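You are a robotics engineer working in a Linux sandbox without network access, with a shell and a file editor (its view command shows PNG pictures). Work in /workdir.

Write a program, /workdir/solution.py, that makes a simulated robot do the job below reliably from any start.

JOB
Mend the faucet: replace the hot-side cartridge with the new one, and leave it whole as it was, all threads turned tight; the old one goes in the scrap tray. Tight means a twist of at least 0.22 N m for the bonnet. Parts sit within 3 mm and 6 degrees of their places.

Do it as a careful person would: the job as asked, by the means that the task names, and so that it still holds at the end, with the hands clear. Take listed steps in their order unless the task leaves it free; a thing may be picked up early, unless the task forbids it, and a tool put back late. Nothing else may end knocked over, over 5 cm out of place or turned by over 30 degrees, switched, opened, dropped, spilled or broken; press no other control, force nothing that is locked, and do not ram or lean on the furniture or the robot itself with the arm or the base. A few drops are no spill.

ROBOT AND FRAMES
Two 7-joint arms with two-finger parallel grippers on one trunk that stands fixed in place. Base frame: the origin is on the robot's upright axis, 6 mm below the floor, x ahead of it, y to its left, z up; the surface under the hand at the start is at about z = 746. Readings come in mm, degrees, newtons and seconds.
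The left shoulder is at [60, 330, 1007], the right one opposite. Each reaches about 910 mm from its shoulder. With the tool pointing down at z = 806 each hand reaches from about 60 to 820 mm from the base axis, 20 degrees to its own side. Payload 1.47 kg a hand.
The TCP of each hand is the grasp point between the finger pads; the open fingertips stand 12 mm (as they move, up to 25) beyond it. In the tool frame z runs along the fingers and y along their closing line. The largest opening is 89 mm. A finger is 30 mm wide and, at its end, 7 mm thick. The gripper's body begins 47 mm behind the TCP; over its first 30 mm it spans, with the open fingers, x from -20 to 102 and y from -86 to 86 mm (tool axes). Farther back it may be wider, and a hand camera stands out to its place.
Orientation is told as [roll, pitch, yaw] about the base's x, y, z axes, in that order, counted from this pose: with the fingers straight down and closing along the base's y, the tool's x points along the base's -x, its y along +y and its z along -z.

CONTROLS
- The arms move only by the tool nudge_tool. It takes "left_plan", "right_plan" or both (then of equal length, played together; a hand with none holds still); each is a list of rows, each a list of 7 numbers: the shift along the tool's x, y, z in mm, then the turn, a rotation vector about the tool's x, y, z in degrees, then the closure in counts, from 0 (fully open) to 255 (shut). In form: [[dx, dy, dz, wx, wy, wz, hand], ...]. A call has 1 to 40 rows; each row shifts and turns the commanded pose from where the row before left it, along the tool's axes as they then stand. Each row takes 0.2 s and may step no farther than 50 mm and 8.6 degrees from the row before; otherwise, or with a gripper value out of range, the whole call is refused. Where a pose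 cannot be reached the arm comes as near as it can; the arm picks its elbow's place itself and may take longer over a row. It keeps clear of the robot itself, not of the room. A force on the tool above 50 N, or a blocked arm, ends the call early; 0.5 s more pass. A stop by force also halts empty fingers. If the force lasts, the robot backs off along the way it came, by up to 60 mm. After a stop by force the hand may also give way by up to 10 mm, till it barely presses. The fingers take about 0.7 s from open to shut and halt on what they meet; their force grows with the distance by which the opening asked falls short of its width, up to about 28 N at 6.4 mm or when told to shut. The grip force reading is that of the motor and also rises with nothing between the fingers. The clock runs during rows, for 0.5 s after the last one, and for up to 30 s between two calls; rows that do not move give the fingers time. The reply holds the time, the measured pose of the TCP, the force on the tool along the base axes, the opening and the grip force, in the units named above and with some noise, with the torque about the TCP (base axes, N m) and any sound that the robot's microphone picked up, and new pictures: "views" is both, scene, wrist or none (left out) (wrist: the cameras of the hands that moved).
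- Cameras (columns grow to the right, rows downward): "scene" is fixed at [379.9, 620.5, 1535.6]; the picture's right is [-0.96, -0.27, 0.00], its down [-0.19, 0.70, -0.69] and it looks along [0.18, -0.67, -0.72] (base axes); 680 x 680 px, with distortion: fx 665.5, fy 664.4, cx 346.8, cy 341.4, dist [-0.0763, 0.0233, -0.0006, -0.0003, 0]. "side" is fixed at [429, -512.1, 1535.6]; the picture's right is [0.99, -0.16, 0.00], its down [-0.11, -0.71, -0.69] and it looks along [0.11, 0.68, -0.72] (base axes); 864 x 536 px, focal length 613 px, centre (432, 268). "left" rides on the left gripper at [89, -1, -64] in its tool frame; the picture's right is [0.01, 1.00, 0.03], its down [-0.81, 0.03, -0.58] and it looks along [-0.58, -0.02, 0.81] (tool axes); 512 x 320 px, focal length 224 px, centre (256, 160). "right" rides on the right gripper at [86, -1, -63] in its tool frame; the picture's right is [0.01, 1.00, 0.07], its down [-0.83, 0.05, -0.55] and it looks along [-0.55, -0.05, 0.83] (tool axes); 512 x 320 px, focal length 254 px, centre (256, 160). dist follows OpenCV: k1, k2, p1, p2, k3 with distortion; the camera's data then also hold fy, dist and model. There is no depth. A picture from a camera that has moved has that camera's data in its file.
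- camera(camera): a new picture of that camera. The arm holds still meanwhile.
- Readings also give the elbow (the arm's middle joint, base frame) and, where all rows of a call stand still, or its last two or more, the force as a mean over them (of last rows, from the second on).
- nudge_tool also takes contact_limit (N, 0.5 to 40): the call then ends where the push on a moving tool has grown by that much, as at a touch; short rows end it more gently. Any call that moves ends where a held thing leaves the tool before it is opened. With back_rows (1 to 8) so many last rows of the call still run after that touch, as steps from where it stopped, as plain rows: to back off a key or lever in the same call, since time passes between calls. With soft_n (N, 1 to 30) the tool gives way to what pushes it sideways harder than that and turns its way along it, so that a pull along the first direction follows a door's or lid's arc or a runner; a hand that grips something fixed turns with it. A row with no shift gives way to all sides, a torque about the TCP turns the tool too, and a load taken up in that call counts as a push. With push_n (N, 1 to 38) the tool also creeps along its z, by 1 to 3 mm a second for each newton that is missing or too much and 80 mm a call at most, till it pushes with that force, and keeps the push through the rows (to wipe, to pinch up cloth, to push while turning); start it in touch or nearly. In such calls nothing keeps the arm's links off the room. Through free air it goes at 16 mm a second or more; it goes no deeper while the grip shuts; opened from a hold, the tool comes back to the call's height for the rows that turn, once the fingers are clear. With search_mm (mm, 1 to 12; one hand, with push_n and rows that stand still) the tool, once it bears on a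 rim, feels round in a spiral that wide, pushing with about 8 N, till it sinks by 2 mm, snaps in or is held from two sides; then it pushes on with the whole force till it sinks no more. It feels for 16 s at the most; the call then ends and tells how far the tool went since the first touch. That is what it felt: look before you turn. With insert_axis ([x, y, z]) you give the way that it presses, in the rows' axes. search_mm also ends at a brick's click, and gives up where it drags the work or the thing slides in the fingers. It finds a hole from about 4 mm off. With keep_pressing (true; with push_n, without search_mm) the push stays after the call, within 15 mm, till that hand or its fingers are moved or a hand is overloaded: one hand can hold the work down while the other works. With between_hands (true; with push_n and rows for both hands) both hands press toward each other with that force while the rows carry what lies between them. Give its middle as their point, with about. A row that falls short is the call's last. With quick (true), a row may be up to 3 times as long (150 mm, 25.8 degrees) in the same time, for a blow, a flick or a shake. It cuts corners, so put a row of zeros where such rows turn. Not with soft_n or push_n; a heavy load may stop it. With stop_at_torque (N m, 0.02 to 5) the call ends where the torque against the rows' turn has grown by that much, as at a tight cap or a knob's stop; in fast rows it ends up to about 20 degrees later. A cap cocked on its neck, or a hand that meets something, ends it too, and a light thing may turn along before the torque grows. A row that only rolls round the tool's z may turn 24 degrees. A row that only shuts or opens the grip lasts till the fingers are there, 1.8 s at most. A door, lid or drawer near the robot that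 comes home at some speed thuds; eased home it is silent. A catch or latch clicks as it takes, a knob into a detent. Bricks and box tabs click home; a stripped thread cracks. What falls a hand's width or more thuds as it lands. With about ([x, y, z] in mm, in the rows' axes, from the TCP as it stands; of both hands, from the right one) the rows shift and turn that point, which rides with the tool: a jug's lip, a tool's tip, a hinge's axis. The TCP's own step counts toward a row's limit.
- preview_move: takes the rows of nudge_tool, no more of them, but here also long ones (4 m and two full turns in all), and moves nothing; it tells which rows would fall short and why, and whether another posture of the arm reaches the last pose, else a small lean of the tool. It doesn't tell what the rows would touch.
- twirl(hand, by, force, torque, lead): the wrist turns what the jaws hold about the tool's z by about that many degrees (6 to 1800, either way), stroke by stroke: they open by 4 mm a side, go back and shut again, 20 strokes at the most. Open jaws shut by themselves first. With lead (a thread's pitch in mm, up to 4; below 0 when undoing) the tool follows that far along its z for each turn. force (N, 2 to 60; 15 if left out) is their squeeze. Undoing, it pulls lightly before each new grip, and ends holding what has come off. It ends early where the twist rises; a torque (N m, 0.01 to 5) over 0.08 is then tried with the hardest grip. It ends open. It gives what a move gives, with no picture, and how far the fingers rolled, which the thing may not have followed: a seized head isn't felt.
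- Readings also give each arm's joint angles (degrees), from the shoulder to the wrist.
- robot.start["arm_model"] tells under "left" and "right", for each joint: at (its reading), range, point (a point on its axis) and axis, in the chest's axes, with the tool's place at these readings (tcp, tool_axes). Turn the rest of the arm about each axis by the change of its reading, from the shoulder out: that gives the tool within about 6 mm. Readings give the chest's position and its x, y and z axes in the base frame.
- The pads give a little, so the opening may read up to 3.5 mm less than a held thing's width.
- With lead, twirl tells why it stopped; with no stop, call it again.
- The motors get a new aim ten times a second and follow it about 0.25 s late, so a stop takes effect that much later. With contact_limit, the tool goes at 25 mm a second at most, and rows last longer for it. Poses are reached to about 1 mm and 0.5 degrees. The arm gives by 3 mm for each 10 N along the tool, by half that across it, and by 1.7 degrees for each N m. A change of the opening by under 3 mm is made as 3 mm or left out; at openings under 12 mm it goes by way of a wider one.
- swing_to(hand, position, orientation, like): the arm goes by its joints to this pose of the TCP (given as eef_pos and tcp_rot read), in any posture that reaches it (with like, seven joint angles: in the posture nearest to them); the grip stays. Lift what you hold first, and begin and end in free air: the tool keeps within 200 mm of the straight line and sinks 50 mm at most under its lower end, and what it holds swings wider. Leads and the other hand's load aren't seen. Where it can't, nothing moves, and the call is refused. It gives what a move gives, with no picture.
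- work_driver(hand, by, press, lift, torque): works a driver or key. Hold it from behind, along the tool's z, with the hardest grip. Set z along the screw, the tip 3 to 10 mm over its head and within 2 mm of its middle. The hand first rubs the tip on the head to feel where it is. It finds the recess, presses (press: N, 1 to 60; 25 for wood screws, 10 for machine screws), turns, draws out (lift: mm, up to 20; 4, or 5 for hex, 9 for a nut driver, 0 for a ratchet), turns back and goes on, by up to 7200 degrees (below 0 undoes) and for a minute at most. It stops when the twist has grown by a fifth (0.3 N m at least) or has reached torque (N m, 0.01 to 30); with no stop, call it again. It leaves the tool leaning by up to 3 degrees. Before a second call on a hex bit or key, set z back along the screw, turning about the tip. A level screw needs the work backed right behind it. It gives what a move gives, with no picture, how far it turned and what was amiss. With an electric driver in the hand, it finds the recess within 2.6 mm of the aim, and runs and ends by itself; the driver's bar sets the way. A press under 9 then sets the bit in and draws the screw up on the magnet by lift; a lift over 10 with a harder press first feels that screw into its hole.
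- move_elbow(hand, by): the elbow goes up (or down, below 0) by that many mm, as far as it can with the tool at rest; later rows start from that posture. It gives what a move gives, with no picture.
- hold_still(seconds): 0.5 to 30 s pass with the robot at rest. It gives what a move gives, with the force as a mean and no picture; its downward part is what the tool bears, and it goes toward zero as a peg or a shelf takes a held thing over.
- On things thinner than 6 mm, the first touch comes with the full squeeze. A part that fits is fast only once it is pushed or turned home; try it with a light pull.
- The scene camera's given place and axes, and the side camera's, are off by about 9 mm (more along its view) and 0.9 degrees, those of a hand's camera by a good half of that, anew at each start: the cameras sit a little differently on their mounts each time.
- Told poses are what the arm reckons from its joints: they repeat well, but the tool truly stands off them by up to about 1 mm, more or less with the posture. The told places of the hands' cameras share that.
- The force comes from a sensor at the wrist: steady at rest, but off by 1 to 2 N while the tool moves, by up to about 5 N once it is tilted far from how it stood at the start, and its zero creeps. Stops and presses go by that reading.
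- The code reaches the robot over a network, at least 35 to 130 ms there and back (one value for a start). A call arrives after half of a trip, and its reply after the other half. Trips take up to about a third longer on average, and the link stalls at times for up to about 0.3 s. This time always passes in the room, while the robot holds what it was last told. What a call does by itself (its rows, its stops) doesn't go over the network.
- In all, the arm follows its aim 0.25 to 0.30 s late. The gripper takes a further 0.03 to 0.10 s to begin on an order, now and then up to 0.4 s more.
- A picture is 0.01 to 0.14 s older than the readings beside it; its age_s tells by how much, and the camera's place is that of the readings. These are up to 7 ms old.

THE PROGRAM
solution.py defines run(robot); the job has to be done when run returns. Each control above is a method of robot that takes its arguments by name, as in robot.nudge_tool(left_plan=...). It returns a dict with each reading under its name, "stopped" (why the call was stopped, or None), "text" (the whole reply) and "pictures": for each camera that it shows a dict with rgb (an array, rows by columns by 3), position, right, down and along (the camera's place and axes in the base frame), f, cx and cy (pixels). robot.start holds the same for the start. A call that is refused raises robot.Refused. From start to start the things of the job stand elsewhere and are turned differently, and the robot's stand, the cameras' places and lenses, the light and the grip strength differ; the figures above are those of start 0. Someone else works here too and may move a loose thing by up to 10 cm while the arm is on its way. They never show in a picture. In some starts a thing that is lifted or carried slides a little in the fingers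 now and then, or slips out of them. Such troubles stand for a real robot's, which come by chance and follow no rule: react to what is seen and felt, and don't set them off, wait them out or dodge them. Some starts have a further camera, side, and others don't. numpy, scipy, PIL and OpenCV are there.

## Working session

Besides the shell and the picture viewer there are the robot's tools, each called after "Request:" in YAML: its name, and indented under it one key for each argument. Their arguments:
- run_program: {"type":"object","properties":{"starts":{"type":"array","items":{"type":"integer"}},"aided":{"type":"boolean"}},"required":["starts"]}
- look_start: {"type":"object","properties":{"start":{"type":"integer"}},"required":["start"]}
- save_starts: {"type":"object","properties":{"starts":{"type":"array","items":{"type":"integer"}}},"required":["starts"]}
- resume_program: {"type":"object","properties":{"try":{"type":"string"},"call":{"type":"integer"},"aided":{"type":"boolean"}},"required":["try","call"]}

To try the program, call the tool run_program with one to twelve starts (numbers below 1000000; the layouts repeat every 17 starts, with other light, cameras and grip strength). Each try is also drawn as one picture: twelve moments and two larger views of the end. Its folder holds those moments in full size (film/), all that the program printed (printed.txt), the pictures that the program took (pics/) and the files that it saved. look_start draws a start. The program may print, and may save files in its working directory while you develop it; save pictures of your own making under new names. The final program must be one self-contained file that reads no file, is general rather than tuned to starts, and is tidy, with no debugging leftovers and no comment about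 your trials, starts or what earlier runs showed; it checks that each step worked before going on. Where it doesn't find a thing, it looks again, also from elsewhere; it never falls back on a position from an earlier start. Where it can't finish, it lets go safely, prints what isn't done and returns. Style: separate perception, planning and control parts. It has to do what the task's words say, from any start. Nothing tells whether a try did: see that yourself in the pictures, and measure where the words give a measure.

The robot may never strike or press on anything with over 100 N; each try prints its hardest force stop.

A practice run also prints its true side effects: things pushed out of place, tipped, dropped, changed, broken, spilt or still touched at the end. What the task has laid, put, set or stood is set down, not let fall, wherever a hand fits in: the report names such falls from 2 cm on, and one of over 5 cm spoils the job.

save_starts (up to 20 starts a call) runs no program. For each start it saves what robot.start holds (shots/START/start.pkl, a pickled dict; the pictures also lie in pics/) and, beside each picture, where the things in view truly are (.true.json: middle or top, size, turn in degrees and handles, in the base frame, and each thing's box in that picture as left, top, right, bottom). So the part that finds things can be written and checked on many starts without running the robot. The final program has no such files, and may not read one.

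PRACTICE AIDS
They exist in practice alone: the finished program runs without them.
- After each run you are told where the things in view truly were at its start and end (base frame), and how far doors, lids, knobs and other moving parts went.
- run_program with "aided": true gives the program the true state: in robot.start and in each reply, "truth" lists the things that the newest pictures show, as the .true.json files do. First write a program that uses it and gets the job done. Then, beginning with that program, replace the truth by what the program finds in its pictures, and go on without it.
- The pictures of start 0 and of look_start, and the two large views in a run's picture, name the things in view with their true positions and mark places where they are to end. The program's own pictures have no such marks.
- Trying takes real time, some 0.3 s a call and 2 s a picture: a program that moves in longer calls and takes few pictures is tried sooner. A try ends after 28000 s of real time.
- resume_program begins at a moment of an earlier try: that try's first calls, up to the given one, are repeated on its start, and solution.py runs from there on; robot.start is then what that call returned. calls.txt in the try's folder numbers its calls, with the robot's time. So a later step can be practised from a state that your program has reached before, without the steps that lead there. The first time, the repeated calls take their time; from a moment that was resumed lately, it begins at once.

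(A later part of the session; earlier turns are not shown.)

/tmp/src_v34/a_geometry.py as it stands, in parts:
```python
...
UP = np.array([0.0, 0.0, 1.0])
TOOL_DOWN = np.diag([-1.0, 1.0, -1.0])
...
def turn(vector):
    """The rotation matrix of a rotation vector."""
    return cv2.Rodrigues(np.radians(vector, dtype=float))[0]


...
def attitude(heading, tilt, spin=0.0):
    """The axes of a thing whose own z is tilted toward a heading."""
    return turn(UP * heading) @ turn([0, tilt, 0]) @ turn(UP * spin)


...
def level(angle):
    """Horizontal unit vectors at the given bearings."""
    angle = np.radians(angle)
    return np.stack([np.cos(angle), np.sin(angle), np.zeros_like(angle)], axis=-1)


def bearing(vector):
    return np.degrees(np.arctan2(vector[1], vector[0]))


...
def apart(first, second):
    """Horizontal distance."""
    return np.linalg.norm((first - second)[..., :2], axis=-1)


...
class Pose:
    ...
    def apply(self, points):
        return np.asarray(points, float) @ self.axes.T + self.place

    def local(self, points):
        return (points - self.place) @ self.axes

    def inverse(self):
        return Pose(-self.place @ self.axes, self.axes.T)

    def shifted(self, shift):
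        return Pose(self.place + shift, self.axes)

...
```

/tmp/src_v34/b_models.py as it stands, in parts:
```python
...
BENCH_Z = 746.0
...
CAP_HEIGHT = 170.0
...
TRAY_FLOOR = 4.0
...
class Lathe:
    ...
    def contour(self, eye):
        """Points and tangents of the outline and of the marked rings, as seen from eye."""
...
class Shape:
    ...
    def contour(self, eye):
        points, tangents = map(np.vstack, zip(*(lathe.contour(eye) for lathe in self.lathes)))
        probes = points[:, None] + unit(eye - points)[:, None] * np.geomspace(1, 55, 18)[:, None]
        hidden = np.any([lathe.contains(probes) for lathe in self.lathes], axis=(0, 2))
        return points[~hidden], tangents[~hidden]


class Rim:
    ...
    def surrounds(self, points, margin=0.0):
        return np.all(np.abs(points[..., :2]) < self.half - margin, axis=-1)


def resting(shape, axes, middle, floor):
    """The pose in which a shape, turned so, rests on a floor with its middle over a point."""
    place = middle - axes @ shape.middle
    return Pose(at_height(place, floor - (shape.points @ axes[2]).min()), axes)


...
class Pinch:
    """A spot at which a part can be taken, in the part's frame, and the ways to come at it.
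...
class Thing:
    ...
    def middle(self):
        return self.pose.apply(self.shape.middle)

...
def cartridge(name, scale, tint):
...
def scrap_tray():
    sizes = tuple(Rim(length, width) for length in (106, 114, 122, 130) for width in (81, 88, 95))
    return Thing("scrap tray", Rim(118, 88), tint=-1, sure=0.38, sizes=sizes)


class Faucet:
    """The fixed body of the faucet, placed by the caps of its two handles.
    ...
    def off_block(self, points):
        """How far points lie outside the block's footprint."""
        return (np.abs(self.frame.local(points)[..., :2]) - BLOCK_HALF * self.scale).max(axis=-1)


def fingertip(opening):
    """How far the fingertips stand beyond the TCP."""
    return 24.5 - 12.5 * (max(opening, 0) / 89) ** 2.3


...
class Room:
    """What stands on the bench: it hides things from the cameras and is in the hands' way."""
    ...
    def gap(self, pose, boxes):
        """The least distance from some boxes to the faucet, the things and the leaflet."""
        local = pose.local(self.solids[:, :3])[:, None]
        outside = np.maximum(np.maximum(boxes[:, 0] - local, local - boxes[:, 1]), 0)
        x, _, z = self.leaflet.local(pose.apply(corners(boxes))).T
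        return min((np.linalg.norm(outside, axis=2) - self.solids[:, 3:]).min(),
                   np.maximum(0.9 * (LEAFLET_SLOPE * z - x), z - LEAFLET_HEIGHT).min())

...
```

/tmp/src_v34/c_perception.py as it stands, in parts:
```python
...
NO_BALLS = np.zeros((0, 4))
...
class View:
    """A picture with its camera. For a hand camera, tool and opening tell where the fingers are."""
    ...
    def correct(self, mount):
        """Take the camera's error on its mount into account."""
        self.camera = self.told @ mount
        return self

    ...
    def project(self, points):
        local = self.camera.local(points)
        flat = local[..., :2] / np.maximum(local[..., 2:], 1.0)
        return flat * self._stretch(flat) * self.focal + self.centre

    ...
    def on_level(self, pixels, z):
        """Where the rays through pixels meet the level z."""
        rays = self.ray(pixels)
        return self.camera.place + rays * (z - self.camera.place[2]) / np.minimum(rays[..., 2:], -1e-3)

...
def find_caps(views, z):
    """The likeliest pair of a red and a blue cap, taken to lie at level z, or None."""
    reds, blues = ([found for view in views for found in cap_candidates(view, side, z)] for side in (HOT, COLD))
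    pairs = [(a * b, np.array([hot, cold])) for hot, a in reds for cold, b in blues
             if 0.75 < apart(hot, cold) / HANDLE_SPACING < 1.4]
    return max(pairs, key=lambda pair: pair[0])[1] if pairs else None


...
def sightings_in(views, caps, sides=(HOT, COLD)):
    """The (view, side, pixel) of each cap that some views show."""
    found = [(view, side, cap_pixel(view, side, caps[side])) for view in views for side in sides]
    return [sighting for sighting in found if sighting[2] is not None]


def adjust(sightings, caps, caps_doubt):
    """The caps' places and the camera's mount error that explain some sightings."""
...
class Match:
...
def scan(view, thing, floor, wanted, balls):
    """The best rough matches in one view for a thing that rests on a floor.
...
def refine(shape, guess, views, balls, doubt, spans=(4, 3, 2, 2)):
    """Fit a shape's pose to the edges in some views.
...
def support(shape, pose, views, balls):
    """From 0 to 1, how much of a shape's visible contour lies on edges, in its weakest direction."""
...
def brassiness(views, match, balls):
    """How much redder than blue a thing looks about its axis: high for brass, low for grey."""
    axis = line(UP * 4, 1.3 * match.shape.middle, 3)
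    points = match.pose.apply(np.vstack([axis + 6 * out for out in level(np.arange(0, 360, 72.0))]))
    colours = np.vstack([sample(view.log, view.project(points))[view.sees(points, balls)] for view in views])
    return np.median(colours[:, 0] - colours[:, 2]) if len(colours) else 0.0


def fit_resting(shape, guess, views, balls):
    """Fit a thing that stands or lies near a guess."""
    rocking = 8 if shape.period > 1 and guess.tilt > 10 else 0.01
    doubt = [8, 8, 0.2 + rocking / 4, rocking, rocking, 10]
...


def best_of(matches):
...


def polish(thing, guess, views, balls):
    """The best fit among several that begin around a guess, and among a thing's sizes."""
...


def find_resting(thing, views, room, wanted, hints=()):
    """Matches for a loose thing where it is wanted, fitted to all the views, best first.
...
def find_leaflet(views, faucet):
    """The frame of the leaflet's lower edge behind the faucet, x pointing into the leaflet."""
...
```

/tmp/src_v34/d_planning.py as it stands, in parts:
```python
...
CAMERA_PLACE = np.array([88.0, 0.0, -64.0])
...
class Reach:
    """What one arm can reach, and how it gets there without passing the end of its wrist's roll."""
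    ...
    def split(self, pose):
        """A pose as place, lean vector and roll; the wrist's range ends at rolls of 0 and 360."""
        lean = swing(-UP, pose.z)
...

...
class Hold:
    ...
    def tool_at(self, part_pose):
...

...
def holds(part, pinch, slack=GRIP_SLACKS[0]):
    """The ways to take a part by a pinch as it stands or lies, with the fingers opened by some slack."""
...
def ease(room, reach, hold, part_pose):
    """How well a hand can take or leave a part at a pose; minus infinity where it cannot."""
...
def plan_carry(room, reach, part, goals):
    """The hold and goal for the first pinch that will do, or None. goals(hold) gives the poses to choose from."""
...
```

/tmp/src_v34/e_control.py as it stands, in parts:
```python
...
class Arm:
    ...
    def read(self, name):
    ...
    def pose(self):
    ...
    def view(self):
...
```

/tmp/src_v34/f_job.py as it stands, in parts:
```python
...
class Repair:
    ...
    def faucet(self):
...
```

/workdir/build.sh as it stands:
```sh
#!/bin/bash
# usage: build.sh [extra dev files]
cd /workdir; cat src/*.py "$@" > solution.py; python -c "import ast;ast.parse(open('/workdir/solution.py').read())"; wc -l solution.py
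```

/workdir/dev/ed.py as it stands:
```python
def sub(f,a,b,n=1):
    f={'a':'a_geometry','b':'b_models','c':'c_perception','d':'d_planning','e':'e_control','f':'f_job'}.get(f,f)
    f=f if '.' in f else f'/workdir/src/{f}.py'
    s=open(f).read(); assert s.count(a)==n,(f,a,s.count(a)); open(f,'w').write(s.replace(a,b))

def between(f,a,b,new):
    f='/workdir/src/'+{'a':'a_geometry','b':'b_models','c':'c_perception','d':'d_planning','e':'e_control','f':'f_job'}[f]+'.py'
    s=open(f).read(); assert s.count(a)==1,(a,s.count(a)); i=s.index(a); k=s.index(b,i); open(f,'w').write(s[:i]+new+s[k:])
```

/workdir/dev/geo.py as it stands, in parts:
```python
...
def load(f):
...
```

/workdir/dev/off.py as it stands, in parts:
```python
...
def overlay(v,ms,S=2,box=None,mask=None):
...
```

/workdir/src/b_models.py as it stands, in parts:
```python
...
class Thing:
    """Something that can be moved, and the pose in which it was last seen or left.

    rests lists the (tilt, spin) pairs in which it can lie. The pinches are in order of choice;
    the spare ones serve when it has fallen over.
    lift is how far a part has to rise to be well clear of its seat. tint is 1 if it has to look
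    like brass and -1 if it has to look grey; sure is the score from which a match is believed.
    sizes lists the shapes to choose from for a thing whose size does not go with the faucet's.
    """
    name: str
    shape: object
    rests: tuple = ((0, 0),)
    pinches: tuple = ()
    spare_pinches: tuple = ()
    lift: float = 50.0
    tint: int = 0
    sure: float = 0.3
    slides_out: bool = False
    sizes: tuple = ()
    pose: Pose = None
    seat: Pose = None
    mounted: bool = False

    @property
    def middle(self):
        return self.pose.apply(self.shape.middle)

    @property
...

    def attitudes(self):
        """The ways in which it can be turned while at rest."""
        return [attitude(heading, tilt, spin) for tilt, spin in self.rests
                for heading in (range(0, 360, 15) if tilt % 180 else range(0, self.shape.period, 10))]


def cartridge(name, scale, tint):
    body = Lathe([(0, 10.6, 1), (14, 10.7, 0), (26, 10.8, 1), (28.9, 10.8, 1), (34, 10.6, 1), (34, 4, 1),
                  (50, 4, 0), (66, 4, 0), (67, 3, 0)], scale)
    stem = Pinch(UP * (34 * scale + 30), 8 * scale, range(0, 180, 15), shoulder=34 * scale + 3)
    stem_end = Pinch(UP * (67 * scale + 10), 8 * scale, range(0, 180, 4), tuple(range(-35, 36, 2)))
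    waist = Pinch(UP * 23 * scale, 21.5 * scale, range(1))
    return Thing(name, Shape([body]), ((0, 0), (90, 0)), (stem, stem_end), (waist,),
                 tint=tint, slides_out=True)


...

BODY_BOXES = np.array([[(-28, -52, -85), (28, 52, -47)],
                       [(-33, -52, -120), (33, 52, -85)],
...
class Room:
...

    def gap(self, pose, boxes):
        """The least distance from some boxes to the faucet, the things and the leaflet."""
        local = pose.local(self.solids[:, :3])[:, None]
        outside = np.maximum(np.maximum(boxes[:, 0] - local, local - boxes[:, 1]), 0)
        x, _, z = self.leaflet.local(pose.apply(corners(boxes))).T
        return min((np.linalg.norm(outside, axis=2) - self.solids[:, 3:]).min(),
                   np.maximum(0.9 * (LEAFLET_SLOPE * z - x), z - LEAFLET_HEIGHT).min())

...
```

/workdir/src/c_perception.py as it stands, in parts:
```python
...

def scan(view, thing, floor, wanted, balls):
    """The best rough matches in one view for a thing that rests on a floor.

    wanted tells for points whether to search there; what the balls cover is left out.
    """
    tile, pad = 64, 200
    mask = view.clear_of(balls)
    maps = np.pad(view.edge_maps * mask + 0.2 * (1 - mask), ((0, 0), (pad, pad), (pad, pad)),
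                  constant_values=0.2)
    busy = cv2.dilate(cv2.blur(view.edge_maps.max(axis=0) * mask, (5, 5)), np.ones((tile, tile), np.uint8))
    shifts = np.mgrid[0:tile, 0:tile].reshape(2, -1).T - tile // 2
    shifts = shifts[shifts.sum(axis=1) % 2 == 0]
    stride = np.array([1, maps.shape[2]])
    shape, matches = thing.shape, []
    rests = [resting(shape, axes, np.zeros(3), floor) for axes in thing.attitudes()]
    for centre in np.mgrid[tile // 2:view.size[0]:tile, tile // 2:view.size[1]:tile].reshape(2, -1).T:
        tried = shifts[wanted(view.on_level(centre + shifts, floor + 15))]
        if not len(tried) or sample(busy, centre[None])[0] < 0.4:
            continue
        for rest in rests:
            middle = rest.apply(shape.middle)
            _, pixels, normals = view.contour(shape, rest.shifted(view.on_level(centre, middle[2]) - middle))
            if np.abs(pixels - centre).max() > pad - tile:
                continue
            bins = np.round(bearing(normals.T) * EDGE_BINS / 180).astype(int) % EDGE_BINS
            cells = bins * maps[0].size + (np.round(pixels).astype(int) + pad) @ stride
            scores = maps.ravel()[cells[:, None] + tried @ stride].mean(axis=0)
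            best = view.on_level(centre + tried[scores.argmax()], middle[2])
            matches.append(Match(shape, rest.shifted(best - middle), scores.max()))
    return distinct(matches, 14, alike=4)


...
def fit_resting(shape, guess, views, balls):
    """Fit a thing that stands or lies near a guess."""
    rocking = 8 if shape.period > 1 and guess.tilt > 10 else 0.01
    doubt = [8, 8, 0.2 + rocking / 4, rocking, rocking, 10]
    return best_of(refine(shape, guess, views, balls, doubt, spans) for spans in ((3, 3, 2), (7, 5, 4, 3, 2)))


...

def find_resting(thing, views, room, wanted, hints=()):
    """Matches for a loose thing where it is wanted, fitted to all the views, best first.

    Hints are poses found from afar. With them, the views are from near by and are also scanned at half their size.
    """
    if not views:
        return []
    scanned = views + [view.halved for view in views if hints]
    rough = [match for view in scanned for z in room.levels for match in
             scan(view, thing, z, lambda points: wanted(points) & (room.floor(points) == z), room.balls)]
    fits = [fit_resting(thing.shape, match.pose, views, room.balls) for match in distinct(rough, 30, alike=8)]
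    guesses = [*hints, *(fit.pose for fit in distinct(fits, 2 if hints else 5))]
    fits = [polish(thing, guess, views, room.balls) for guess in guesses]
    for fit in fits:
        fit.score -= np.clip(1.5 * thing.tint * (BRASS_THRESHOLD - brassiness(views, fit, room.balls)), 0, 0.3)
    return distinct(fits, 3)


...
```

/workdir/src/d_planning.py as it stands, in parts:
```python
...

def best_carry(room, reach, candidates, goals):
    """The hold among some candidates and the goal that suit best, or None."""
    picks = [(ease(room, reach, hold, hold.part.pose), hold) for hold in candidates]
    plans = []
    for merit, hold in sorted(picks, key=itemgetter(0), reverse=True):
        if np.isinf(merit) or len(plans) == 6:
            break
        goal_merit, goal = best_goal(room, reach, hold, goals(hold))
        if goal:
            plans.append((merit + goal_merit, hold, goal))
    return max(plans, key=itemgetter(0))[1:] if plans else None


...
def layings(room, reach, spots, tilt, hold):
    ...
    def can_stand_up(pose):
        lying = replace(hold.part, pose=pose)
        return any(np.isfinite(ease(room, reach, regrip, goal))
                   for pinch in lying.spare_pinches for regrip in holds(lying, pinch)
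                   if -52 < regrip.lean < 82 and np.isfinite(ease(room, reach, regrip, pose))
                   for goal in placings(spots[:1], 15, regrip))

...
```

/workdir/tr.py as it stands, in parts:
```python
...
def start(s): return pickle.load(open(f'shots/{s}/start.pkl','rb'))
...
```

```bash
cd /workdir && cat > dev/d2002.py <<'EOF'
exec(open('/workdir/dev/off.py').read())
import json,os
from PIL import Image
st=pickle.load(open('shots/2002/start.pkl','rb'))
def campose(j): return Pose(np.array(j['position'],float),np.array([j[k] for k in('right','down','along')],float).T)
INT={}
for s in('left','right'):
    tool=Pose(np.array(st[f'{s}_eef_pos'],float),Rotation.from_euler('xyz',st[f'{s}_tcp_rot'],degrees=True).as_matrix()@TOOL_DOWN)
    INT[s]=campose(st['pictures'][s]).inverse()@tool
MOUNT={}
def V(n):
    f=glob.glob(f'runs/057_start2002/pics/{n:03d}_*.json')[0]; s=f.split('_')[-1][:-5]
    j=json.load(open(f)); j['rgb']=np.array(Image.open(f[:-4]+'png').convert('RGB'))
    v=View(j,campose(j)@INT[s],88.8); v.side=s; v.n=n
    return v.correct(MOUNT[s]) if s in MOUNT else v
NS=sorted({int(os.path.basename(f).split('_')[0]) for f in glob.glob('runs/057_start2002/pics/*.json')})
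caps=find_caps([V(8),V(11)],BENCH_Z+CAP_HEIGHT)
vs=[V(n) for n in NS if 8<=n<=35]
for _ in range(2): caps,m,miss=adjust(sightings_in(vs,caps),caps,30)
MOUNT['left']=m; F=Faucet(*caps); LF=find_leaflet(vs[2:6],F)
vr=[v for v in (V(n) for n in NS if 130<=n<=200) if v.side=='right']
MOUNT['right']=adjust(sightings_in(vr,caps),caps,0.3)[1]
old=cartridge('old',F.scale,-1); tray=scrap_tray()
t=find_resting(tray,[V(52),V(54)],Room(F,LF,[]),lambda p:apart(p,np.array([580,-212,0]))<35)[0]; tray.shape,tray.pose=t.shape,t.pose
room=Room(F,LF,[tray])
M=lambda m: f'{m.middle.round(0)} t{m.pose.tilt:.0f} h{bearing(m.pose.z):.0f} s{m.score:.2f}'
EOF
cat > /tmp/t.py <<'EOF'
exec(open('/workdir/dev/d2002.py').read())
print(caps,miss,F.bench,M(t),t.shape.half)
for n in NS:
    if 100<n<270:
        v=V(n); d=v.camera.place; tgt=v.on_level(v.project(v.tool.apply(CAMERA_PLACE+200*turn([0,-32,0])@UP)),F.bench+12)
        print(n,v.side[0],tgt[:2].round(),int(np.linalg.norm(tgt-d)),end=' | ')
EOF
python /tmp/t.py
```

```text
[[701.31 143.95 913.07]
 [685.76 -58.28 913.17]] 0.09106031320948876 740.7135383544083 [ 581. -213.  762.] t0 h129 s0.56 [61. 44.]
105 l [512. -76.] 309 | 107 l [517. -69.] 309 | 110 l [ 564. -147.] 197 | 112 l [ 566. -149.] 198 | 114 l [573.  48.] 309 | 117 l [576.  56.] 309 | 119 l [ 543. -132.] 226 | 121 l [ 560. -112.] 226 | 124 l [743.  41.] 310 | 126 l [741.  41.] 309 | 128 l [698. 199.] 225 | 130 l [703. 227.] 226 | 135 r [ 890. -136.] 495 | 137 r [ 857. -199.] 499 | 139 r [660. -57.] 388 | 141 r [723. 155.] 495 | 143 r [726. 155.] 415 | 146 r [665. -50.] 308 | 148 r [ 850. -199.] 414 | 150 r [ 888. -132.] 413 | 152 r [ 499. -408.] 193 | 154 r [ 499. -410.] 191 | 158 r [650. 276.] 299 | 161 r [643. 282.] 299 | 163 r [ 612. -189.] 302 | 168 r [ 617. -193.] 304 | 170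 r [ 573. -143.] 191 | 172 r [ 571. -141.] 192 | 175 r [408. 212.] 303 | 177 r [411. 203.] 298 | 179 r [388. -86.] 303 | 181 r [384. -80.] 303 | 183 r [ 569. -149.] 192 | 185 r [ 569. -149.] 193 | 190 l [583. 529.] 309 | 192 l [581. 538.] 309 | 196 r [ 508. -430.] 303 | 198 r [ 511. -423.] 303 | 201 r [ 575. -214.] 227 | 203 r [ 577. -204.] 228 | 206 r [ 577. -205.] 258 | 208 r [ 574. -218.] 258 | 210 r [ 567. -142.] 303 | 212 r [ 568. -151.] 304 | 215 r [509. 182.] 218 | 217 r [532. 166.] 220 | 219 r [571.  54.] 303 | 221 r [576.  48.] 303 | 223 r [ 563. -142.] 191 | 225 r [ 563. -141.] 193 | 228 r [742.  38.] 304 | 230 r [742.  39.] 304 | 232 r [652. 275.] 298 | 235 r [643. 282.] 301 | 237 r [ 613. -188.] 302 | 240 r [ 618. -194.] 303 | 242 r [408. 201.] 297 | 244 r [409. 213.] 303 | 246 r [389. -86.] 304 | 248 r [384. -79.] 303 | 250 r [ 629. -261.] 197 | 252 r [ 630. -259.] 197 | 255 r [ 569. -150.] 193 | 257 r [ 569. -149.] 192 | 261 l [581. 536.] 310 | 263 l [584. 530.] 309 | 267 r [ 506. -429.] 302 | 269 r [ 512. -423.] 303 | 
```

```bash
cd /workdir && cat > /tmp/e.py <<'EOF'
exec(open('dev/ed.py').read())
sub('c','''def find_resting(thing''','''def propped(shape, guess, views, room):
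    """Fits near a guess in which a part leans on something. Such free fits come easily, so they count for less."""
    middle, floor = guess.apply(shape.middle), guess.apply(shape.points)[:, 2].min()
    for tip in (-40, -25, -10, 10, 25):
        tipped = resting(shape, turn(tip * level(bearing(guess.z) + 90)) @ guess.axes, middle, floor)
        fit = refine(shape, tipped, views, room.balls, [8, 8, 6, 10, 10, 10], (9, 7, 5, 4, 3, 2, 2))
        if room.gap(fit.pose, shape.box) < 3 and fit.pose.apply(shape.points)[:, 2].min() > room.faucet.bench - 3:
            yield replace(fit, score=0.75 * fit.score)


def find_resting(thing''')
sub('c','''    fits = [polish(thing, guess, views, room.balls) for guess in guesses]
''','''    fits = [polish(thing, guess, views, room.balls) for guess in guesses]
    fits += [fit for guess in guesses if thing.pinches for fit in propped(thing.shape, guess, views, room)]
''')
EOF
python /tmp/e.py; cat > /tmp/t.py <<'EOF'
exec(open('/workdir/dev/d2002.py').read())
def tgt(v): return v.on_level(v.project(v.tool.apply(CAMERA_PLACE+200*turn([0,-32,0])@UP)),F.bench+12)
ns=[n for n in NS if 100<n<345 and not 134<n<151]
i=0
while i<len(ns)-1:
    a,b=V(ns[i]),V(ns[i+1])
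    if apart(tgt(a),tgt(b))>35 or a.side!=b.side: i+=1; continue
    i+=2; c=(tgt(a)+tgt(b))/2; t0=time.time()
    if np.linalg.norm(c-a.camera.place)<270:
        r0=find_resting(old,[a,b],room,lambda p:apart(p,c)<35)
        r=find_resting(old,[a,b],room,lambda p:apart(p,c)<35,[resting(old.shape,attitude(0,90),c,F.bench)])
        print('near',a.n,c[:2].round(),*map(M,r),'%.1fs'%(time.time()-t0))
    else:
        r=find_resting(old,[a,b],room,lambda p:(LF.local(p)[...,0]<0)&(apart(p,F.frame.place)<620)&(apart(p,np.array([587,139,0]))>22))
        print('far ',a.n,c[:2].round(),*map(M,r),'%.1fs'%(time.time()-t0))
EOF
python /tmp/t.py
```

```text
far  105 [515. -73.] [489. 304. 752.] t90 h79 s0.19 [588. 139. 775.] t0 h-129 s0.13 [ 491. -424.  752.] t90 h-14 s0.07 3.9s
near 110 [ 565. -148.] [ 566. -147.  752.] t90 h-62 s0.25 4.4s
far  114 [575.  52.] [616. 282. 775.] t0 h-150 s0.25 [ 549. -121.  775.] t0 h-171 s0.22 [515.   8. 775.] t0 h58 s-0.05 4.0s
near 119 [ 551. -122.] [ 565. -147.  752.] t90 h-64 s0.24 [ 549. -118.  752.] t90 h134 s0.17 4.3s
far  124 [742.  41.] [701. 212. 776.] t8 h-163 s0.24 [ 499. -409.  752.] t90 h-167 s0.23 [848. 253. 752.] t90 h91 s0.13 4.3s
near 128 [700. 213.] [707. 224. 752.] t90 h90 s-0.01 [701. 180. 776.] t90 h-92 s-0.13 4.9s
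near 152 [ 499. -409.] [ 500. -404.  752.] t90 h5 s-0.15 [ 535. -407.  752.] t90 h11 s-0.20 4.7s
far  158 [646. 279.] [587. 141. 775.] t0 h-97 s0.20 [671. 212. 752.] t90 h86 s-0.11 [495. 305. 752.] t90 h113 s-0.14 3.8s
far  163 [ 615. -191.] [ 571. -142.  752.] t90 h-49 s0.24 [ 550. -116.  752.] t90 h126 s0.20 [ 482. -463.  752.] t90 h-3 s-0.03 4.2s
near 170 [ 572. -142.] [ 565. -147.  752.] t90 h-63 s0.27 [ 550. -117.  752.] t90 h118 s0.21 4.8s
far  175 [409. 208.] [586. 140. 775.] t0 h-175 s0.16 [876. 648. 767.] t66 h-150 s-0.04 [607. 166. 752.] t90 h52 s-0.09 3.4s
far  179 [386. -83.] [ 568. -148.  752.] t90 h-57 s0.34 [586. 137. 775.] t0 h-140 s0.13 [509. 264. 752.] t90 h-177 s0.03 3.5s
near 183 [ 569. -149.] [ 553. -121.  752.] t90 h-39 s0.21 [ 551. -163.  756.] t90 h-78 s0.17 [ 573. -149.  752.] t90 h-0 s0.12 4.8s
far  190 [582. 533.] [259. 447. 752.] t90 h78 s0.14 [614. 285. 775.] t0 h76 s0.14 [497. 263. 752.] t90 h-106 s-0.02 3.3s
far  196 [ 510. -426.] [ 574. -146.  756.] t90 h-5 s0.14 [ 727. -113.  752.] t90 h1 s-0.05 [ 634. -467.  775.] t0 h-60 s-0.07 4.2s
near 201 [ 576. -209.] [ 576. -175.  756.] t90 h-172 s0.19 [ 546. -188.  756.] t90 h-85 s0.12 [ 582. -209.  752.] t90 h-1 s0.03 4.5s
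near 206 [ 576. -212.] [ 576. -174.  756.] t90 h-172 s0.20 [ 565. -242.  756.] t90 h79 s0.09 [ 570. -208.  767.] t59 h-1 s0.01 4.3s
far  210 [ 567. -146.] [500. 300. 752.] t90 h102 s0.31 [589. 142. 775.] t0 h172 s0.09 [ 514. -404.  752.] t90 h33 s0.01 4.3s
near 215 [521. 174.] [524. 175. 752.] t90 h-2 s-0.09 [556. 151. 752.] t90 h162 s-0.14 [494. 209. 752.] t90 h-83 s-0.18 3.8s
far  219 [574.  51.] [ 563. -142.  752.] t90 h-62 s0.29 [495. 303. 752.] t90 h112 s0.07 [616. 282. 775.] t0 h-112 s-0.01 4.4s
near 223 [ 563. -142.] [ 565. -146.  752.] t90 h-62 s0.27 [ 549. -117.  752.] t90 h118 s0.20 5.2s
far  228 [742.  39.] [621. 274. 775.] t0 h86 s-0.02 [477. 281. 752.] t90 h148 s-0.07 [568. 145. 752.] t90 h-102 s-0.08 4.5s
far  232 [647. 279.] [587. 141. 775.] t0 h-108 s0.19 [670. 212. 752.] t90 h83 s-0.10 [650. 115. 752.] t90 h-117 s-0.14 4.0s
far  237 [ 616. -191.] [ 720. -574.  752.] t90 h78 s0.01 [587. 144. 775.] t0 h39 s-0.01 [ 692. -466.  752.] t90 h109 s-0.06 4.6s
far  242 [409. 207.] [586. 140. 775.] t0 h-178 s0.16 [614. 277. 752.] t90 h32 s-0.07 [666. 172. 776.] t90 h18 s-0.08 3.7s
far  246 [386. -83.] [ 631. -260.  756.] t90 h-163 s0.34 [ 568. -149.  752.] t90 h-57 s0.33 [586. 135. 775.] t0 h-130 s0.12 3.9s
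near 250 [ 630. -260.] [ 630. -260.  775.] t48 h6 s0.04 [ 632. -291.  761.] t113 h-89 s-0.22 4.9s
near 255 [ 569. -149.] [ 552. -119.  752.] t90 h95 s0.21 [ 576. -134.  752.] t90 h-32 s0.20 4.9s
far  261 [582. 533.] [258. 447. 752.] t90 h80 s0.15 [751. 649. 752.] t90 h89 s-0.00 [477. 257. 752.] t90 h-110 s-0.01 3.4s
far  267 [ 509. -426.] [ 575. -147.  756.] t90 h-2 s0.13 [ 729. -112.  752.] t90 h-1 s-0.05 [ 657. -385.  752.] t90 h12 s-0.09 4.1s
near 275 [ 554. -149.] [ 576. -137.  752.] t90 h-36 s0.31 [ 553. -120.  752.] t90 h96 s0.19 [ 555. -152.  752.] t90 h-1 s0.11 4.8s
far  282 [575.  52.] [ 568. -142.  764.] t68 h-52 s0.32 [616. 283. 775.] t0 h-154 s0.21 [ 647. -114.  759.] t87 h85 s0.09 4.7s
near 286 [ 556. -127.] [ 575. -138.  752.] t90 h-40 s0.23 [ 550. -127.  775.] t0 h-146 s0.20 4.9s
far  291 [742.  41.] [701. 213. 775.] t0 h-118 s0.22 [ 498. -408.  752.] t90 h-170 s0.22 [850. 256. 752.] t90 h91 s0.12 4.4s
near 295 [700. 213.] [707. 225. 752.] t90 h88 s0.02 [701. 181. 776.] t90 h-91 s-0.12 5.0s
near 301 [ 499. -407.] [ 502. -413.  752.] t90 h6 s-0.16 [ 536. -407.  752.] t90 h10 s-0.20 4.7s
far  307 [646. 279.] [587. 141. 775.] t0 h-71 s0.20 [670. 212. 752.] t90 h86 s-0.11 [495. 305. 752.] t90 h113 s-0.14 4.3s
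far  312 [ 616. -192.] [584. 269. 752.] t90 h83 s0.02 [586. 144. 775.] t0 h43 s-0.00 [ 693. -467.  752.] t90 h109 s-0.04 5.0s
far  316 [408. 208.] [585. 139. 775.] t0 h-180 s0.17 [666. 172. 776.] t90 h10 s-0.06 [613. 277. 752.] t90 h31 s-0.07 4.1s
far  320 [385. -83.] [ 568. -149.  752.] t90 h-57 s0.32 [587. 135. 775.] t0 h-135 s0.08 [495. 314. 752.] t90 h71 s-0.01 4.3s
near 325 [ 624. -246.] [ 604. -266.  752.] t90 h-164 s0.11 [ 626. -241.  752.] t90 h14 s0.06 [ 631. -279.  761.] t116 h-90 s-0.20 5.3s
near 329 [ 569. -150.] [ 576. -135.  752.] t90 h-31 s0.21 [ 550. -134.  775.] t0 h-69 s0.13 5.4s
far  335 [582. 534.] [614. 283. 775.] t0 h68 s0.20 [750. 653. 752.] t90 h87 s0.02 [477. 256. 752.] t90 h-111 s-0.01 3.7s
far  342 [ 510. -426.] [ 575. -146.  756.] t90 h-4 s0.14 [ 729. -112.  752.] t90 h-1 s-0.06 [ 634. -469.  775.] t0 h-71 s-0.08 4.4s
```

```bash
cd /workdir && cat > /tmp/t.py <<'EOF'
exec(open('/workdir/dev/d2002.py').read())
prs=[(110,112),(119,121),(170,172),(183,185),(223,225),(255,257),(275,278),(329,331)]
vs=[V(n) for p in prs for n in p]
best=best_of(refine(old.shape,resting(old.shape,attitude(h,t),np.array([568,-144,0]),F.bench),vs,NO_BALLS,[8,8,6,10,10,10],(7,5,4,3,2,2)) for h in(-60,-50) for t in(50,60,70))
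print(M(best), best.pose.apply(old.shape.points)[:,2].min()-F.bench, room.gap(best.pose,old.shape.box))
pickle.dump((best.pose.place,best.pose.axes),open('/tmp/true2002.pkl','wb'))
for p in prs:
    v=[V(n) for n in p]
    print(p,'%.2f'%support(old.shape,best.pose,v,room.balls),M(refine(old.shape,best.pose,v,room.balls,[8,8,6,10,10,10],(3,2,2))),'b%.2f'%brassiness(v,best,room.balls),'|',*[M(m) for m in propped(old.shape,resting(old.shape,attitude(-60,90),np.array([566,-147,0]),F.bench),v,room)][:3])
ims=[overlay(v,[best],3,50) for v in vs[:12]]
cv2.imwrite('my/m.png',np.vstack([np.hstack(ims[i:i+4]) for i in range(0,12,4)]))
EOF
python /tmp/t.py
```

```text
[ 569. -142.  763.] t67 h-52 s0.38 -0.5223071973993001 -2.0
(110, 112) 0.33 [ 569. -142.  763.] t67 h-52 s0.36 b0.16 | [ 567. -146.  769.] t55 h-62 s0.16 [ 566. -146.  764.] t69 h-62 s0.13 [ 569. -146.  758.] t75 h-56 s0.20
(119, 121) 0.35 [ 569. -142.  764.] t67 h-52 s0.38 b0.16 | [ 567. -145.  769.] t54 h-60 s0.15 [ 567. -146.  762.] t66 h-61 s0.13 [ 567. -145.  758.] t74 h-56 s0.23
(170, 172) 0.38 [ 568. -142.  763.] t69 h-52 s0.43 b0.19 | [ 566. -147.  767.] t56 h-64 s0.10 [ 566. -147.  763.] t68 h-59 s0.10 [ 566. -146.  755.] t86 h-61 s0.19
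(183, 185) 0.42 [ 569. -143.  764.] t68 h-52 s0.44 b0.18 | [ 568. -147.  771.] t49 h-63 s0.17 [ 565. -145.  763.] t69 h-62 s0.16 [ 566. -146.  758.] t80 h-60 s0.21
(223, 225) 0.39 [ 568. -142.  763.] t69 h-53 s0.43 b0.19 | [ 568. -146.  768.] t56 h-61 s0.16 [ 565. -147.  763.] t71 h-63 s0.14 [ 566. -146.  754.] t86 h-61 s0.19
(255, 257) 0.40 [ 569. -142.  763.] t68 h-52 s0.40 b0.20 | [ 565. -148.  770.] t55 h-62 s0.19 [ 565. -146.  765.] t69 h-63 s0.15 [ 568. -144.  757.] t82 h-57 s0.21
(275, 278) 0.36 [ 568. -142.  764.] t69 h-51 s0.40 b0.24 | [ 566. -147.  751.] t102 h-56 s0.09 [ 567. -147.  757.] t115 h-61 s0.10
(329, 331) 0.41 [ 569. -142.  763.] t68 h-52 s0.41 b0.20 | [ 565. -147.  770.] t57 h-61 s0.20 [ 566. -146.  766.] t66 h-61 s0.15 [ 568. -145.  757.] t82 h-57 s0.20
```

View /workdir/my/m.png

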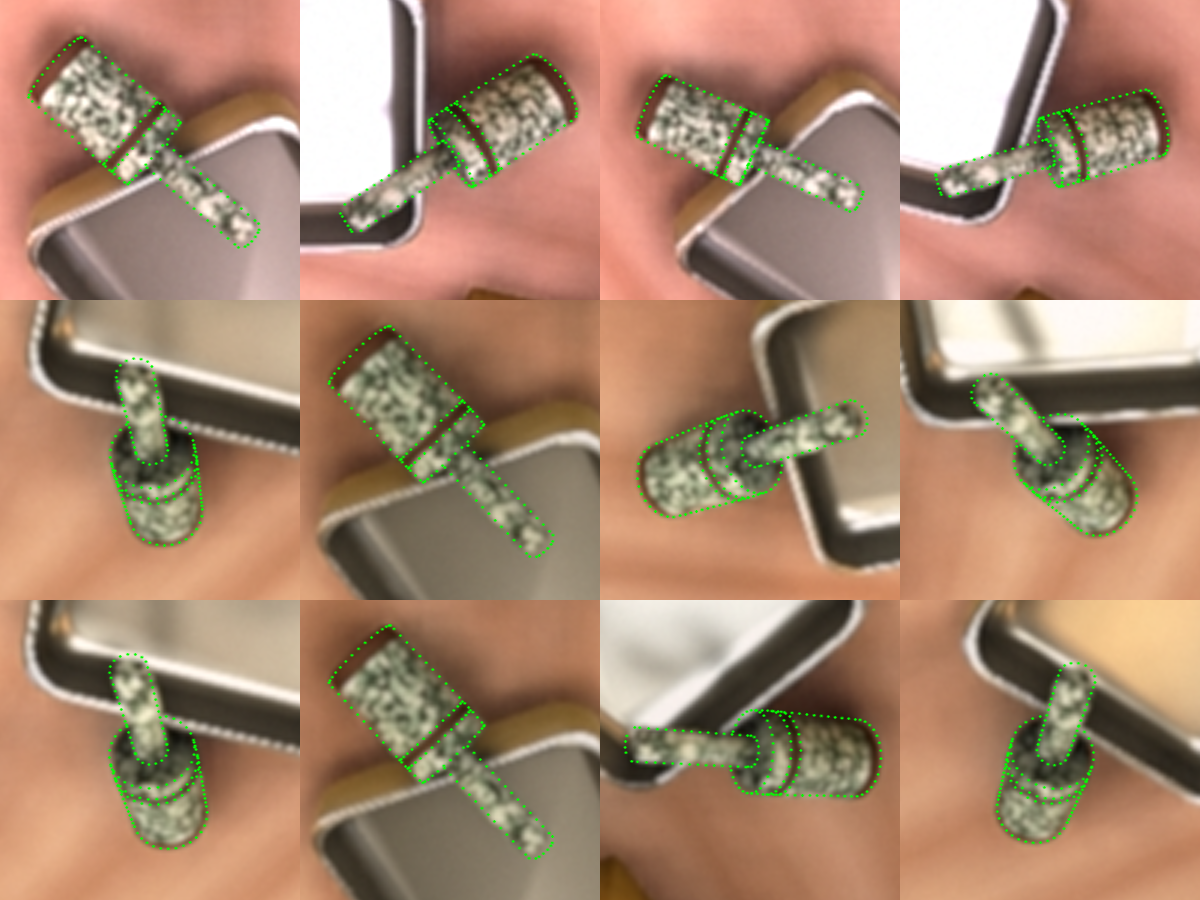

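```bash
cd /workdir && cp /tmp/src_v34/*.py src/ && cat > /tmp/e.py <<'EOF'
exec(open('dev/ed.py').read())
sub('b','''    rests lists the (tilt, spin) pairs in which it can lie. The pinches are in order of choice;
    the spare ones serve when it has fallen over.
''','''    rests lists the (tilt, spin) pairs in which it can lie, and props those in which it can lean on a ledge.
    The pinches are in order of choice; the spare ones serve when it has fallen over.
''')
sub('b','''    sizes: tuple = ()
''','''    props: tuple = ()
    sizes: tuple = ()
''')
sub('b','''
    def attitudes(self):
        """The ways in which it can be turned while at rest."""
        return [attitude(heading, tilt, spin) for tilt, spin in self.rests
                for heading in (range(0, 360, 15) if tilt % 180 else range(0, self.shape.period, 10))]
''','''
    def poses_on(self, floor, rests):
        """Its poses on a floor, over the origin, in some rests and turned every way."""
        return [resting(self.shape, attitude(heading, tilt, spin), np.zeros(3), floor) for tilt, spin in rests
                for heading in (range(0, 360, 15) if tilt % 180 else range(0, self.shape.period, 10))]
''')
sub('b','tint=tint, slides_out=True)','tint=tint, slides_out=True, props=((50, 0), (70, 0), (118, 0)))')
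sub('b','''    def gap(self, pose, boxes):''','''    def is_by_ledge(self, points):
        """Whether points lie so near the block or the tray that a part there may lean on it."""
        by_tray = np.any([tray.shape.surrounds(tray.pose.local(points), -35) for tray in self.trays], axis=0)
        return by_tray | (np.abs(self.faucet.off_block(points) - 10) < 25)

    def gap(self, pose, boxes):''')
sub('c','''def scan(view, thing, floor, wanted, balls):
    """The best rough matches in one view for a thing that rests on a floor.
''','''def scan(view, thing, rests, floor, wanted, balls):
    """The best rough matches in one view for a thing that lies on a floor in one of some rests.
''')
sub('c','''    shape, matches = thing.shape, []
    rests = [resting(shape, axes, np.zeros(3), floor) for axes in thing.attitudes()]
''','''    shape, poses, matches = thing.shape, thing.poses_on(floor, rests), []
''')
sub('c','''        for rest in rests:
            middle = rest.apply(shape.middle)
            _, pixels, normals = view.contour(shape, rest.shifted(''','''        for pose in poses:
            middle = pose.apply(shape.middle)
            _, pixels, normals = view.contour(shape, pose.shifted(''')
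sub('c','Match(shape, rest.shifted(best','Match(shape, pose.shifted(best')
sub('c','''    """Fit a thing that stands or lies near a guess."""
    rocking = 8 if shape.period > 1 and guess.tilt > 10 else 0.01
''','''    """Fit a thing that stands, lies or leans near a guess. A round one that lies flat cannot rock."""
    rocking = 0.01 if guess.tilt < 10 or shape.period == 1 and (guess.tilt + 10) % 90 < 20 else 8
''')
between('c','''    if not views:
        return []
''','''    fits = [fit_resting(thing.shape, match.pose''','''    def on_floor(z, points):
        return wanted(points) & (room.floor(points) == z)

    def by_ledge(points):
        return wanted(points) & room.is_by_ledge(points)

    if not views:
        return []
    searches = [(thing.rests, z, partial(on_floor, z)) for z in room.levels]
    searches.append((thing.props, room.faucet.bench + TRAY_FLOOR / 2, by_ledge))
    scanned = views + [view.halved for view in views if hints]
    rough = [match for view, search in product(scanned, searches) for match in scan(view, thing, *search, room.balls)]
''')
EOF
python /tmp/e.py; grep -n "attitudes" src/*.py; cat > dev/t_prop.py <<'EOF'
exec(open('/workdir/dev/d2002.py').read())
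def tgt(v): return v.on_level(v.project(v.tool.apply(CAMERA_PLACE+200*turn([0,-32,0])@UP)),F.bench+12)
ns=[n for n in NS if 100<n<345 and not 134<n<151]
i=0
while i<len(ns)-1:
    a,b=V(ns[i]),V(ns[i+1])
    if apart(tgt(a),tgt(b))>35 or a.side!=b.side: i+=1; continue
    i+=2; c=(tgt(a)+tgt(b))/2; t0=time.time()
    if np.linalg.norm(c-a.camera.place)<270:
        r=find_resting(old,[a,b],room,lambda p:apart(p,c)<35,[resting(old.shape,attitude(0,90),c,F.bench)])
        print('near',a.n,c[:2].round(),*map(M,r[:2]),'%.1fs'%(time.time()-t0))
    else:
        r=find_resting(old,[a,b],room,lambda p:(LF.local(p)[...,0]<0)&(apart(p,F.frame.place)<620)&(apart(p,np.array([587,139,0]))>22))
        print('far ',a.n,*[M(m) for m in r if m.score>.2],'%.1fs'%(time.time()-t0))
EOF
python dev/t_prop.py
```

```text
far  105 [622. 146. 761.] t122 h48 s0.39 5.9s
near 110 [ 565. -148.] [ 569. -142.  763.] t68 h-52 s0.36 [ 561. -114.  772.] t58 h-10 s0.06 3.0s
far  114 [ 583. -229.  762.] t118 h-102 s0.24 [ 549. -121.  775.] t0 h-171 s0.22 6.3s
near 119 [ 551. -122.] [ 569. -142.  764.] t67 h-52 s0.39 2.7s
far  124 [ 594. -140.  773.] t56 h75 s0.32 6.3s
near 128 [700. 213.] [709. 238. 772.] t41 h82 s0.12 [691. 186. 761.] t123 h91 s-0.15 2.8s
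near 152 [ 499. -409.] [ 500. -404.  752.] t90 h5 s-0.15 [ 535. -407.  752.] t90 h11 s-0.20 2.0s
far  158 4.9s
far  163 [ 569. -142.  763.] t69 h-53 s0.33 6.4s
near 170 [ 572. -142.] [ 568. -142.  763.] t69 h-53 s0.43 [ 544. -112.  752.] t90 h130 s0.20 3.1s
far  175 3.3s
far  179 [ 568. -148.  752.] t90 h-57 s0.34 [ 550. -121.  772.] t48 h120 s0.24 4.2s
near 183 [ 569. -149.] [ 569. -143.  764.] t68 h-53 s0.46 [ 549. -167.  766.] t78 h-65 s0.17 3.2s
far  190 3.0s
far  196 [ 557. -134.  760.] t126 h115 s0.36 [ 639. -127.  762.] t116 h73 s0.20 4.5s
near 201 [ 576. -209.] [ 576. -175.  756.] t90 h-172 s0.19 [ 566. -241.  756.] t90 h82 s0.09 3.0s
near 206 [ 576. -212.] [ 576. -174.  756.] t90 h-172 s0.20 [ 550. -187.  763.] t125 h135 s0.12 2.9s
far  210 [ 568. -143.  764.] t68 h-53 s0.33 6.2s
near 215 [521. 174.] [524. 175. 752.] t90 h-2 s-0.09 [556. 151. 752.] t90 h162 s-0.14 2.0s
far  219 6.1s
near 223 [ 563. -142.] [ 568. -142.  762.] t69 h-53 s0.44 [ 549. -117.  752.] t90 h118 s0.20 3.3s
far  228 6.6s
far  232 4.9s
far  237 [ 562. -138.  773.] t43 h-56 s0.25 6.1s
far  242 3.5s
far  246 [ 568. -149.  752.] t90 h-57 s0.33 [ 551. -123.  770.] t48 h120 s0.25 [ 553. -245.  761.] t126 h-89 s0.23 4.4s
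near 250 [ 630. -260.] [ 613. -230.  759.] t114 h120 s0.13 [ 631. -256.  752.] t90 h-0 s-0.01 3.3s
near 255 [ 569. -149.] [ 569. -142.  763.] t67 h-52 s0.40 [ 552. -119.  754.] t120 h116 s0.27 3.4s
far  261 3.1s
far  267 [ 556. -133.  760.] t124 h115 s0.25 [ 639. -125.  762.] t115 h76 s0.21 4.4s
near 275 [ 554. -149.] [ 569. -141.  763.] t70 h-50 s0.41 [ 543. -134.  772.] t41 h-102 s0.22 2.9s
far  282 [ 553. -123.  775.] t0 h139 s0.23 [ 582. -231.  761.] t118 h-102 s0.21 6.3s
near 286 [ 556. -127.] [ 569. -142.  764.] t67 h-52 s0.39 [ 544. -131.  772.] t52 h-158 s0.19 3.0s
far  291 [ 548. -133.  762.] t120 h-116 s0.23 [ 498. -408.  752.] t90 h-170 s0.22 [ 579. -117.  772.] t47 h80 s0.21 6.4s
near 295 [700. 213.] [709. 237. 772.] t39 h84 s0.15 [708. 195. 765.] t77 h-89 s-0.16 2.8s
near 301 [ 499. -407.] [ 502. -413.  752.] t90 h6 s-0.16 [ 536. -407.  752.] t90 h10 s-0.20 2.0s
far  307 4.7s
far  312 6.0s
far  316 3.4s
far  320 [ 568. -149.  752.] t90 h-57 s0.32 [ 549. -120.  773.] t48 h122 s0.24 4.3s
near 325 [ 624. -246.] [ 612. -222.  759.] t117 h120 s0.11 [ 641. -246.  773.] t59 h-175 s-0.00 3.3s
near 329 [ 569. -150.] [ 569. -143.  764.] t68 h-52 s0.41 [ 552. -119.  754.] t120 h116 s0.30 3.4s
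far  335 3.0s
far  342 [ 557. -136.  762.] t126 h114 s0.30 [ 639. -127.  763.] t115 h73 s0.25 [ 602. -181.  774.] t50 h-75 s0.20 4.3s
```

```bash
cd /workdir && cat > /tmp/e.py <<'EOF'
exec(open('dev/ed.py').read())
sub('c','''    Hints are poses found from afar. With them, the views are from near by and are also scanned at half their size.
''','''    Hints are poses found from afar. With them the views are from near by: they are also scanned at half
    their size, and for a thing that leans on a ledge.
''')
sub('c','''    searches = [(thing.rests, z, partial(on_floor, z)) for z in room.levels]
    searches.append((thing.props, room.faucet.bench + TRAY_FLOOR / 2, by_ledge))
    scanned = views + [view.halved for view in views if hints]
''','''    scanned, searches = list(views), [(thing.rests, z, partial(on_floor, z)) for z in room.levels]
    if hints:
        scanned += [view.halved for view in views]
        searches.append((thing.props, room.faucet.bench + TRAY_FLOOR / 2, by_ledge))
''')
sub('b','''BODY_BOXES = ''','''def jaw_space(opening):
    """The box in the tool frame that the pads sweep as they shut."""
    tip = fingertip(opening)
    return np.array([[(-15, -opening / 2, tip - 40), (15, opening / 2, tip + 3)]])


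BODY_BOXES = ''')
sub('d','''def best_carry(room, reach, candidates, goals):''','''def takes_only_its_part(room, hold):
    """Whether nothing else stands between the pads as they shut on a loose part."""
    return hold.part.mounted or room.gap(hold.tool_at(hold.part.pose), jaw_space(hold.opening)) > 0


def best_carry(room, reach, candidates, goals):''')
sub('d','''    picks = [(ease(room, reach, hold, hold.part.pose), hold) for hold in candidates]
''','''    picks = [(ease(room, reach, hold, hold.part.pose), hold) for hold in candidates if takes_only_its_part(room, hold)]
''')
EOF
python /tmp/e.py; cat > /tmp/t.py <<'EOF'
exec(open('/workdir/dev/d2002.py').read())
rng=np.random.default_rng(0)
true=Pose(*pickle.load(open('/tmp/true2002.pkl','rb')))
middle,*ends=tray.pose.apply([(x,0,TRAY_FLOOR) for x in(0,-22,22)])
spots=[np.array([480,20,F.bench]),np.array([500,110,F.bench])]
W=old.spare_pinches[0]
def trial(pose):
    old.pose=pose; out=[]
    for hs in((23,),(12,),(5,)):
        old.spare_pinches=tuple(replace(W,point=UP*h*F.scale) for h in hs); res='-'
        for nm,g in (('tray0',partial(placings,[middle],0)),('park0',partial(placings,spots,0)),('park15',partial(placings,spots,15)),('lay',partial(placings,spots,86)),('shift',partial(shiftings,spots))):
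            p=next((p for s in('left','right') if (p:=plan_carry(room,Reach(s),old,g))),None)
            if p: res=f'{nm}/{p[0].lean:.0f}/{p[0].opening:.0f}'; break
        out.append(res)
    return out
print('true',trial(true))
for i in range(22):
    k=rng.integers(len(tray.shape.rim)); P=tray.pose.apply(tray.shape.rim[k]); T=tray.pose.axes@tray.shape.tangents[k]
    n=np.cross(T,UP); n*=np.sign(n@(tray.middle-P)); skew=rng.uniform(-55,55); s=rng.uniform(37,62)
    th=min(np.arange(5,45,.2),key=lambda a:abs(s*np.sin(np.radians(a))+6.7*np.cos(np.radians(a))-22))
    ax=attitude(bearing(n)+skew,90-th); pose=Pose(P+UP*4.3-ax[:,2]*s,ax)
    print('skew %.0f s %.0f'%(skew,s),trial(pose))
EOF
time python /tmp/t.py
```

```text
true ['-', 'shift/-43/32', 'lay/75/48']
skew -25 s 38 ['-', '-', 'lay/-41/48']
skew -53 s 57 ['-', '-', 'lay/82/48']
skew 12 s 55 ['tray0/-29/32', 'lay/-29/48', 'lay/-29/48']
skew 5 s 60 ['tray0/59/48', 'lay/83/48', 'lay/83/48']
skew -55 s 58 ['-', '-', '-']
skew -51 s 55 ['-', 'shift/74/48', '-']
skew 40 s 51 ['-', '-', 'lay/132/32']
skew -22 s 48 ['-', 'shift/47/48', 'lay/-47/48']
skew -41 s 54 ['-', '-', 'lay/81/48']
skew 16 s 52 ['tray0/57/32', 'lay/-89/48', 'lay/-81/48']
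skew 55 s 62 ['-', '-', '-']
skew 20 s 53 ['park15/49/32', 'lay/89/48', 'lay/89/48']
skew -12 s 40 ['-', 'shift/67/48', 'lay/83/48']
skew 24 s 50 ['-', 'shift/-40/48', 'lay/-27/48']
skew -2 s 59 ['tray0/59/48', 'lay/83/48', 'lay/-83/48']
skew 48 s 46 ['-', '-', 'lay/-46/48']
skew -20 s 52 ['tray0/-27/48', 'lay/-27/48', 'lay/88/48']
skew -18 s 47 ['-', 'shift/70/48', 'lay/86/48']
skew -30 s 53 ['-', 'lay/-41/32', 'lay/81/48']
skew -46 s 58 ['-', 'shift/50/48', 'lay/-82/48']
skew -29 s 59 ['park15/51/32', 'lay/83/48', 'lay/83/48']
skew -49 s 45 ['-', 'lay/-25/48', '-']
real	0m57.004s
user	0m55.594s
sys	0m2.015s
```

```bash
cd /workdir && cat > /tmp/e.py <<'EOF'
exec(open('dev/ed.py').read())
sub('b','''    waist = Pinch(UP * 23 * scale, 21.5 * scale, range(1))
''','''    waists = tuple(Pinch(UP * height * scale, 21.5 * scale, range(1)) for height in (23, 12, 5))
''')
sub('b','(stem, stem_end), (waist,),','(stem, stem_end), waists,')
sub('d','''                   for pinch in lying.spare_pinches for regrip in holds(lying, pinch)
''','''                   for regrip in holds(lying, lying.spare_pinches[0])
''')
EOF
python /tmp/e.py; ./build.sh dev/harness.py
```

```text
2002 solution.py
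```

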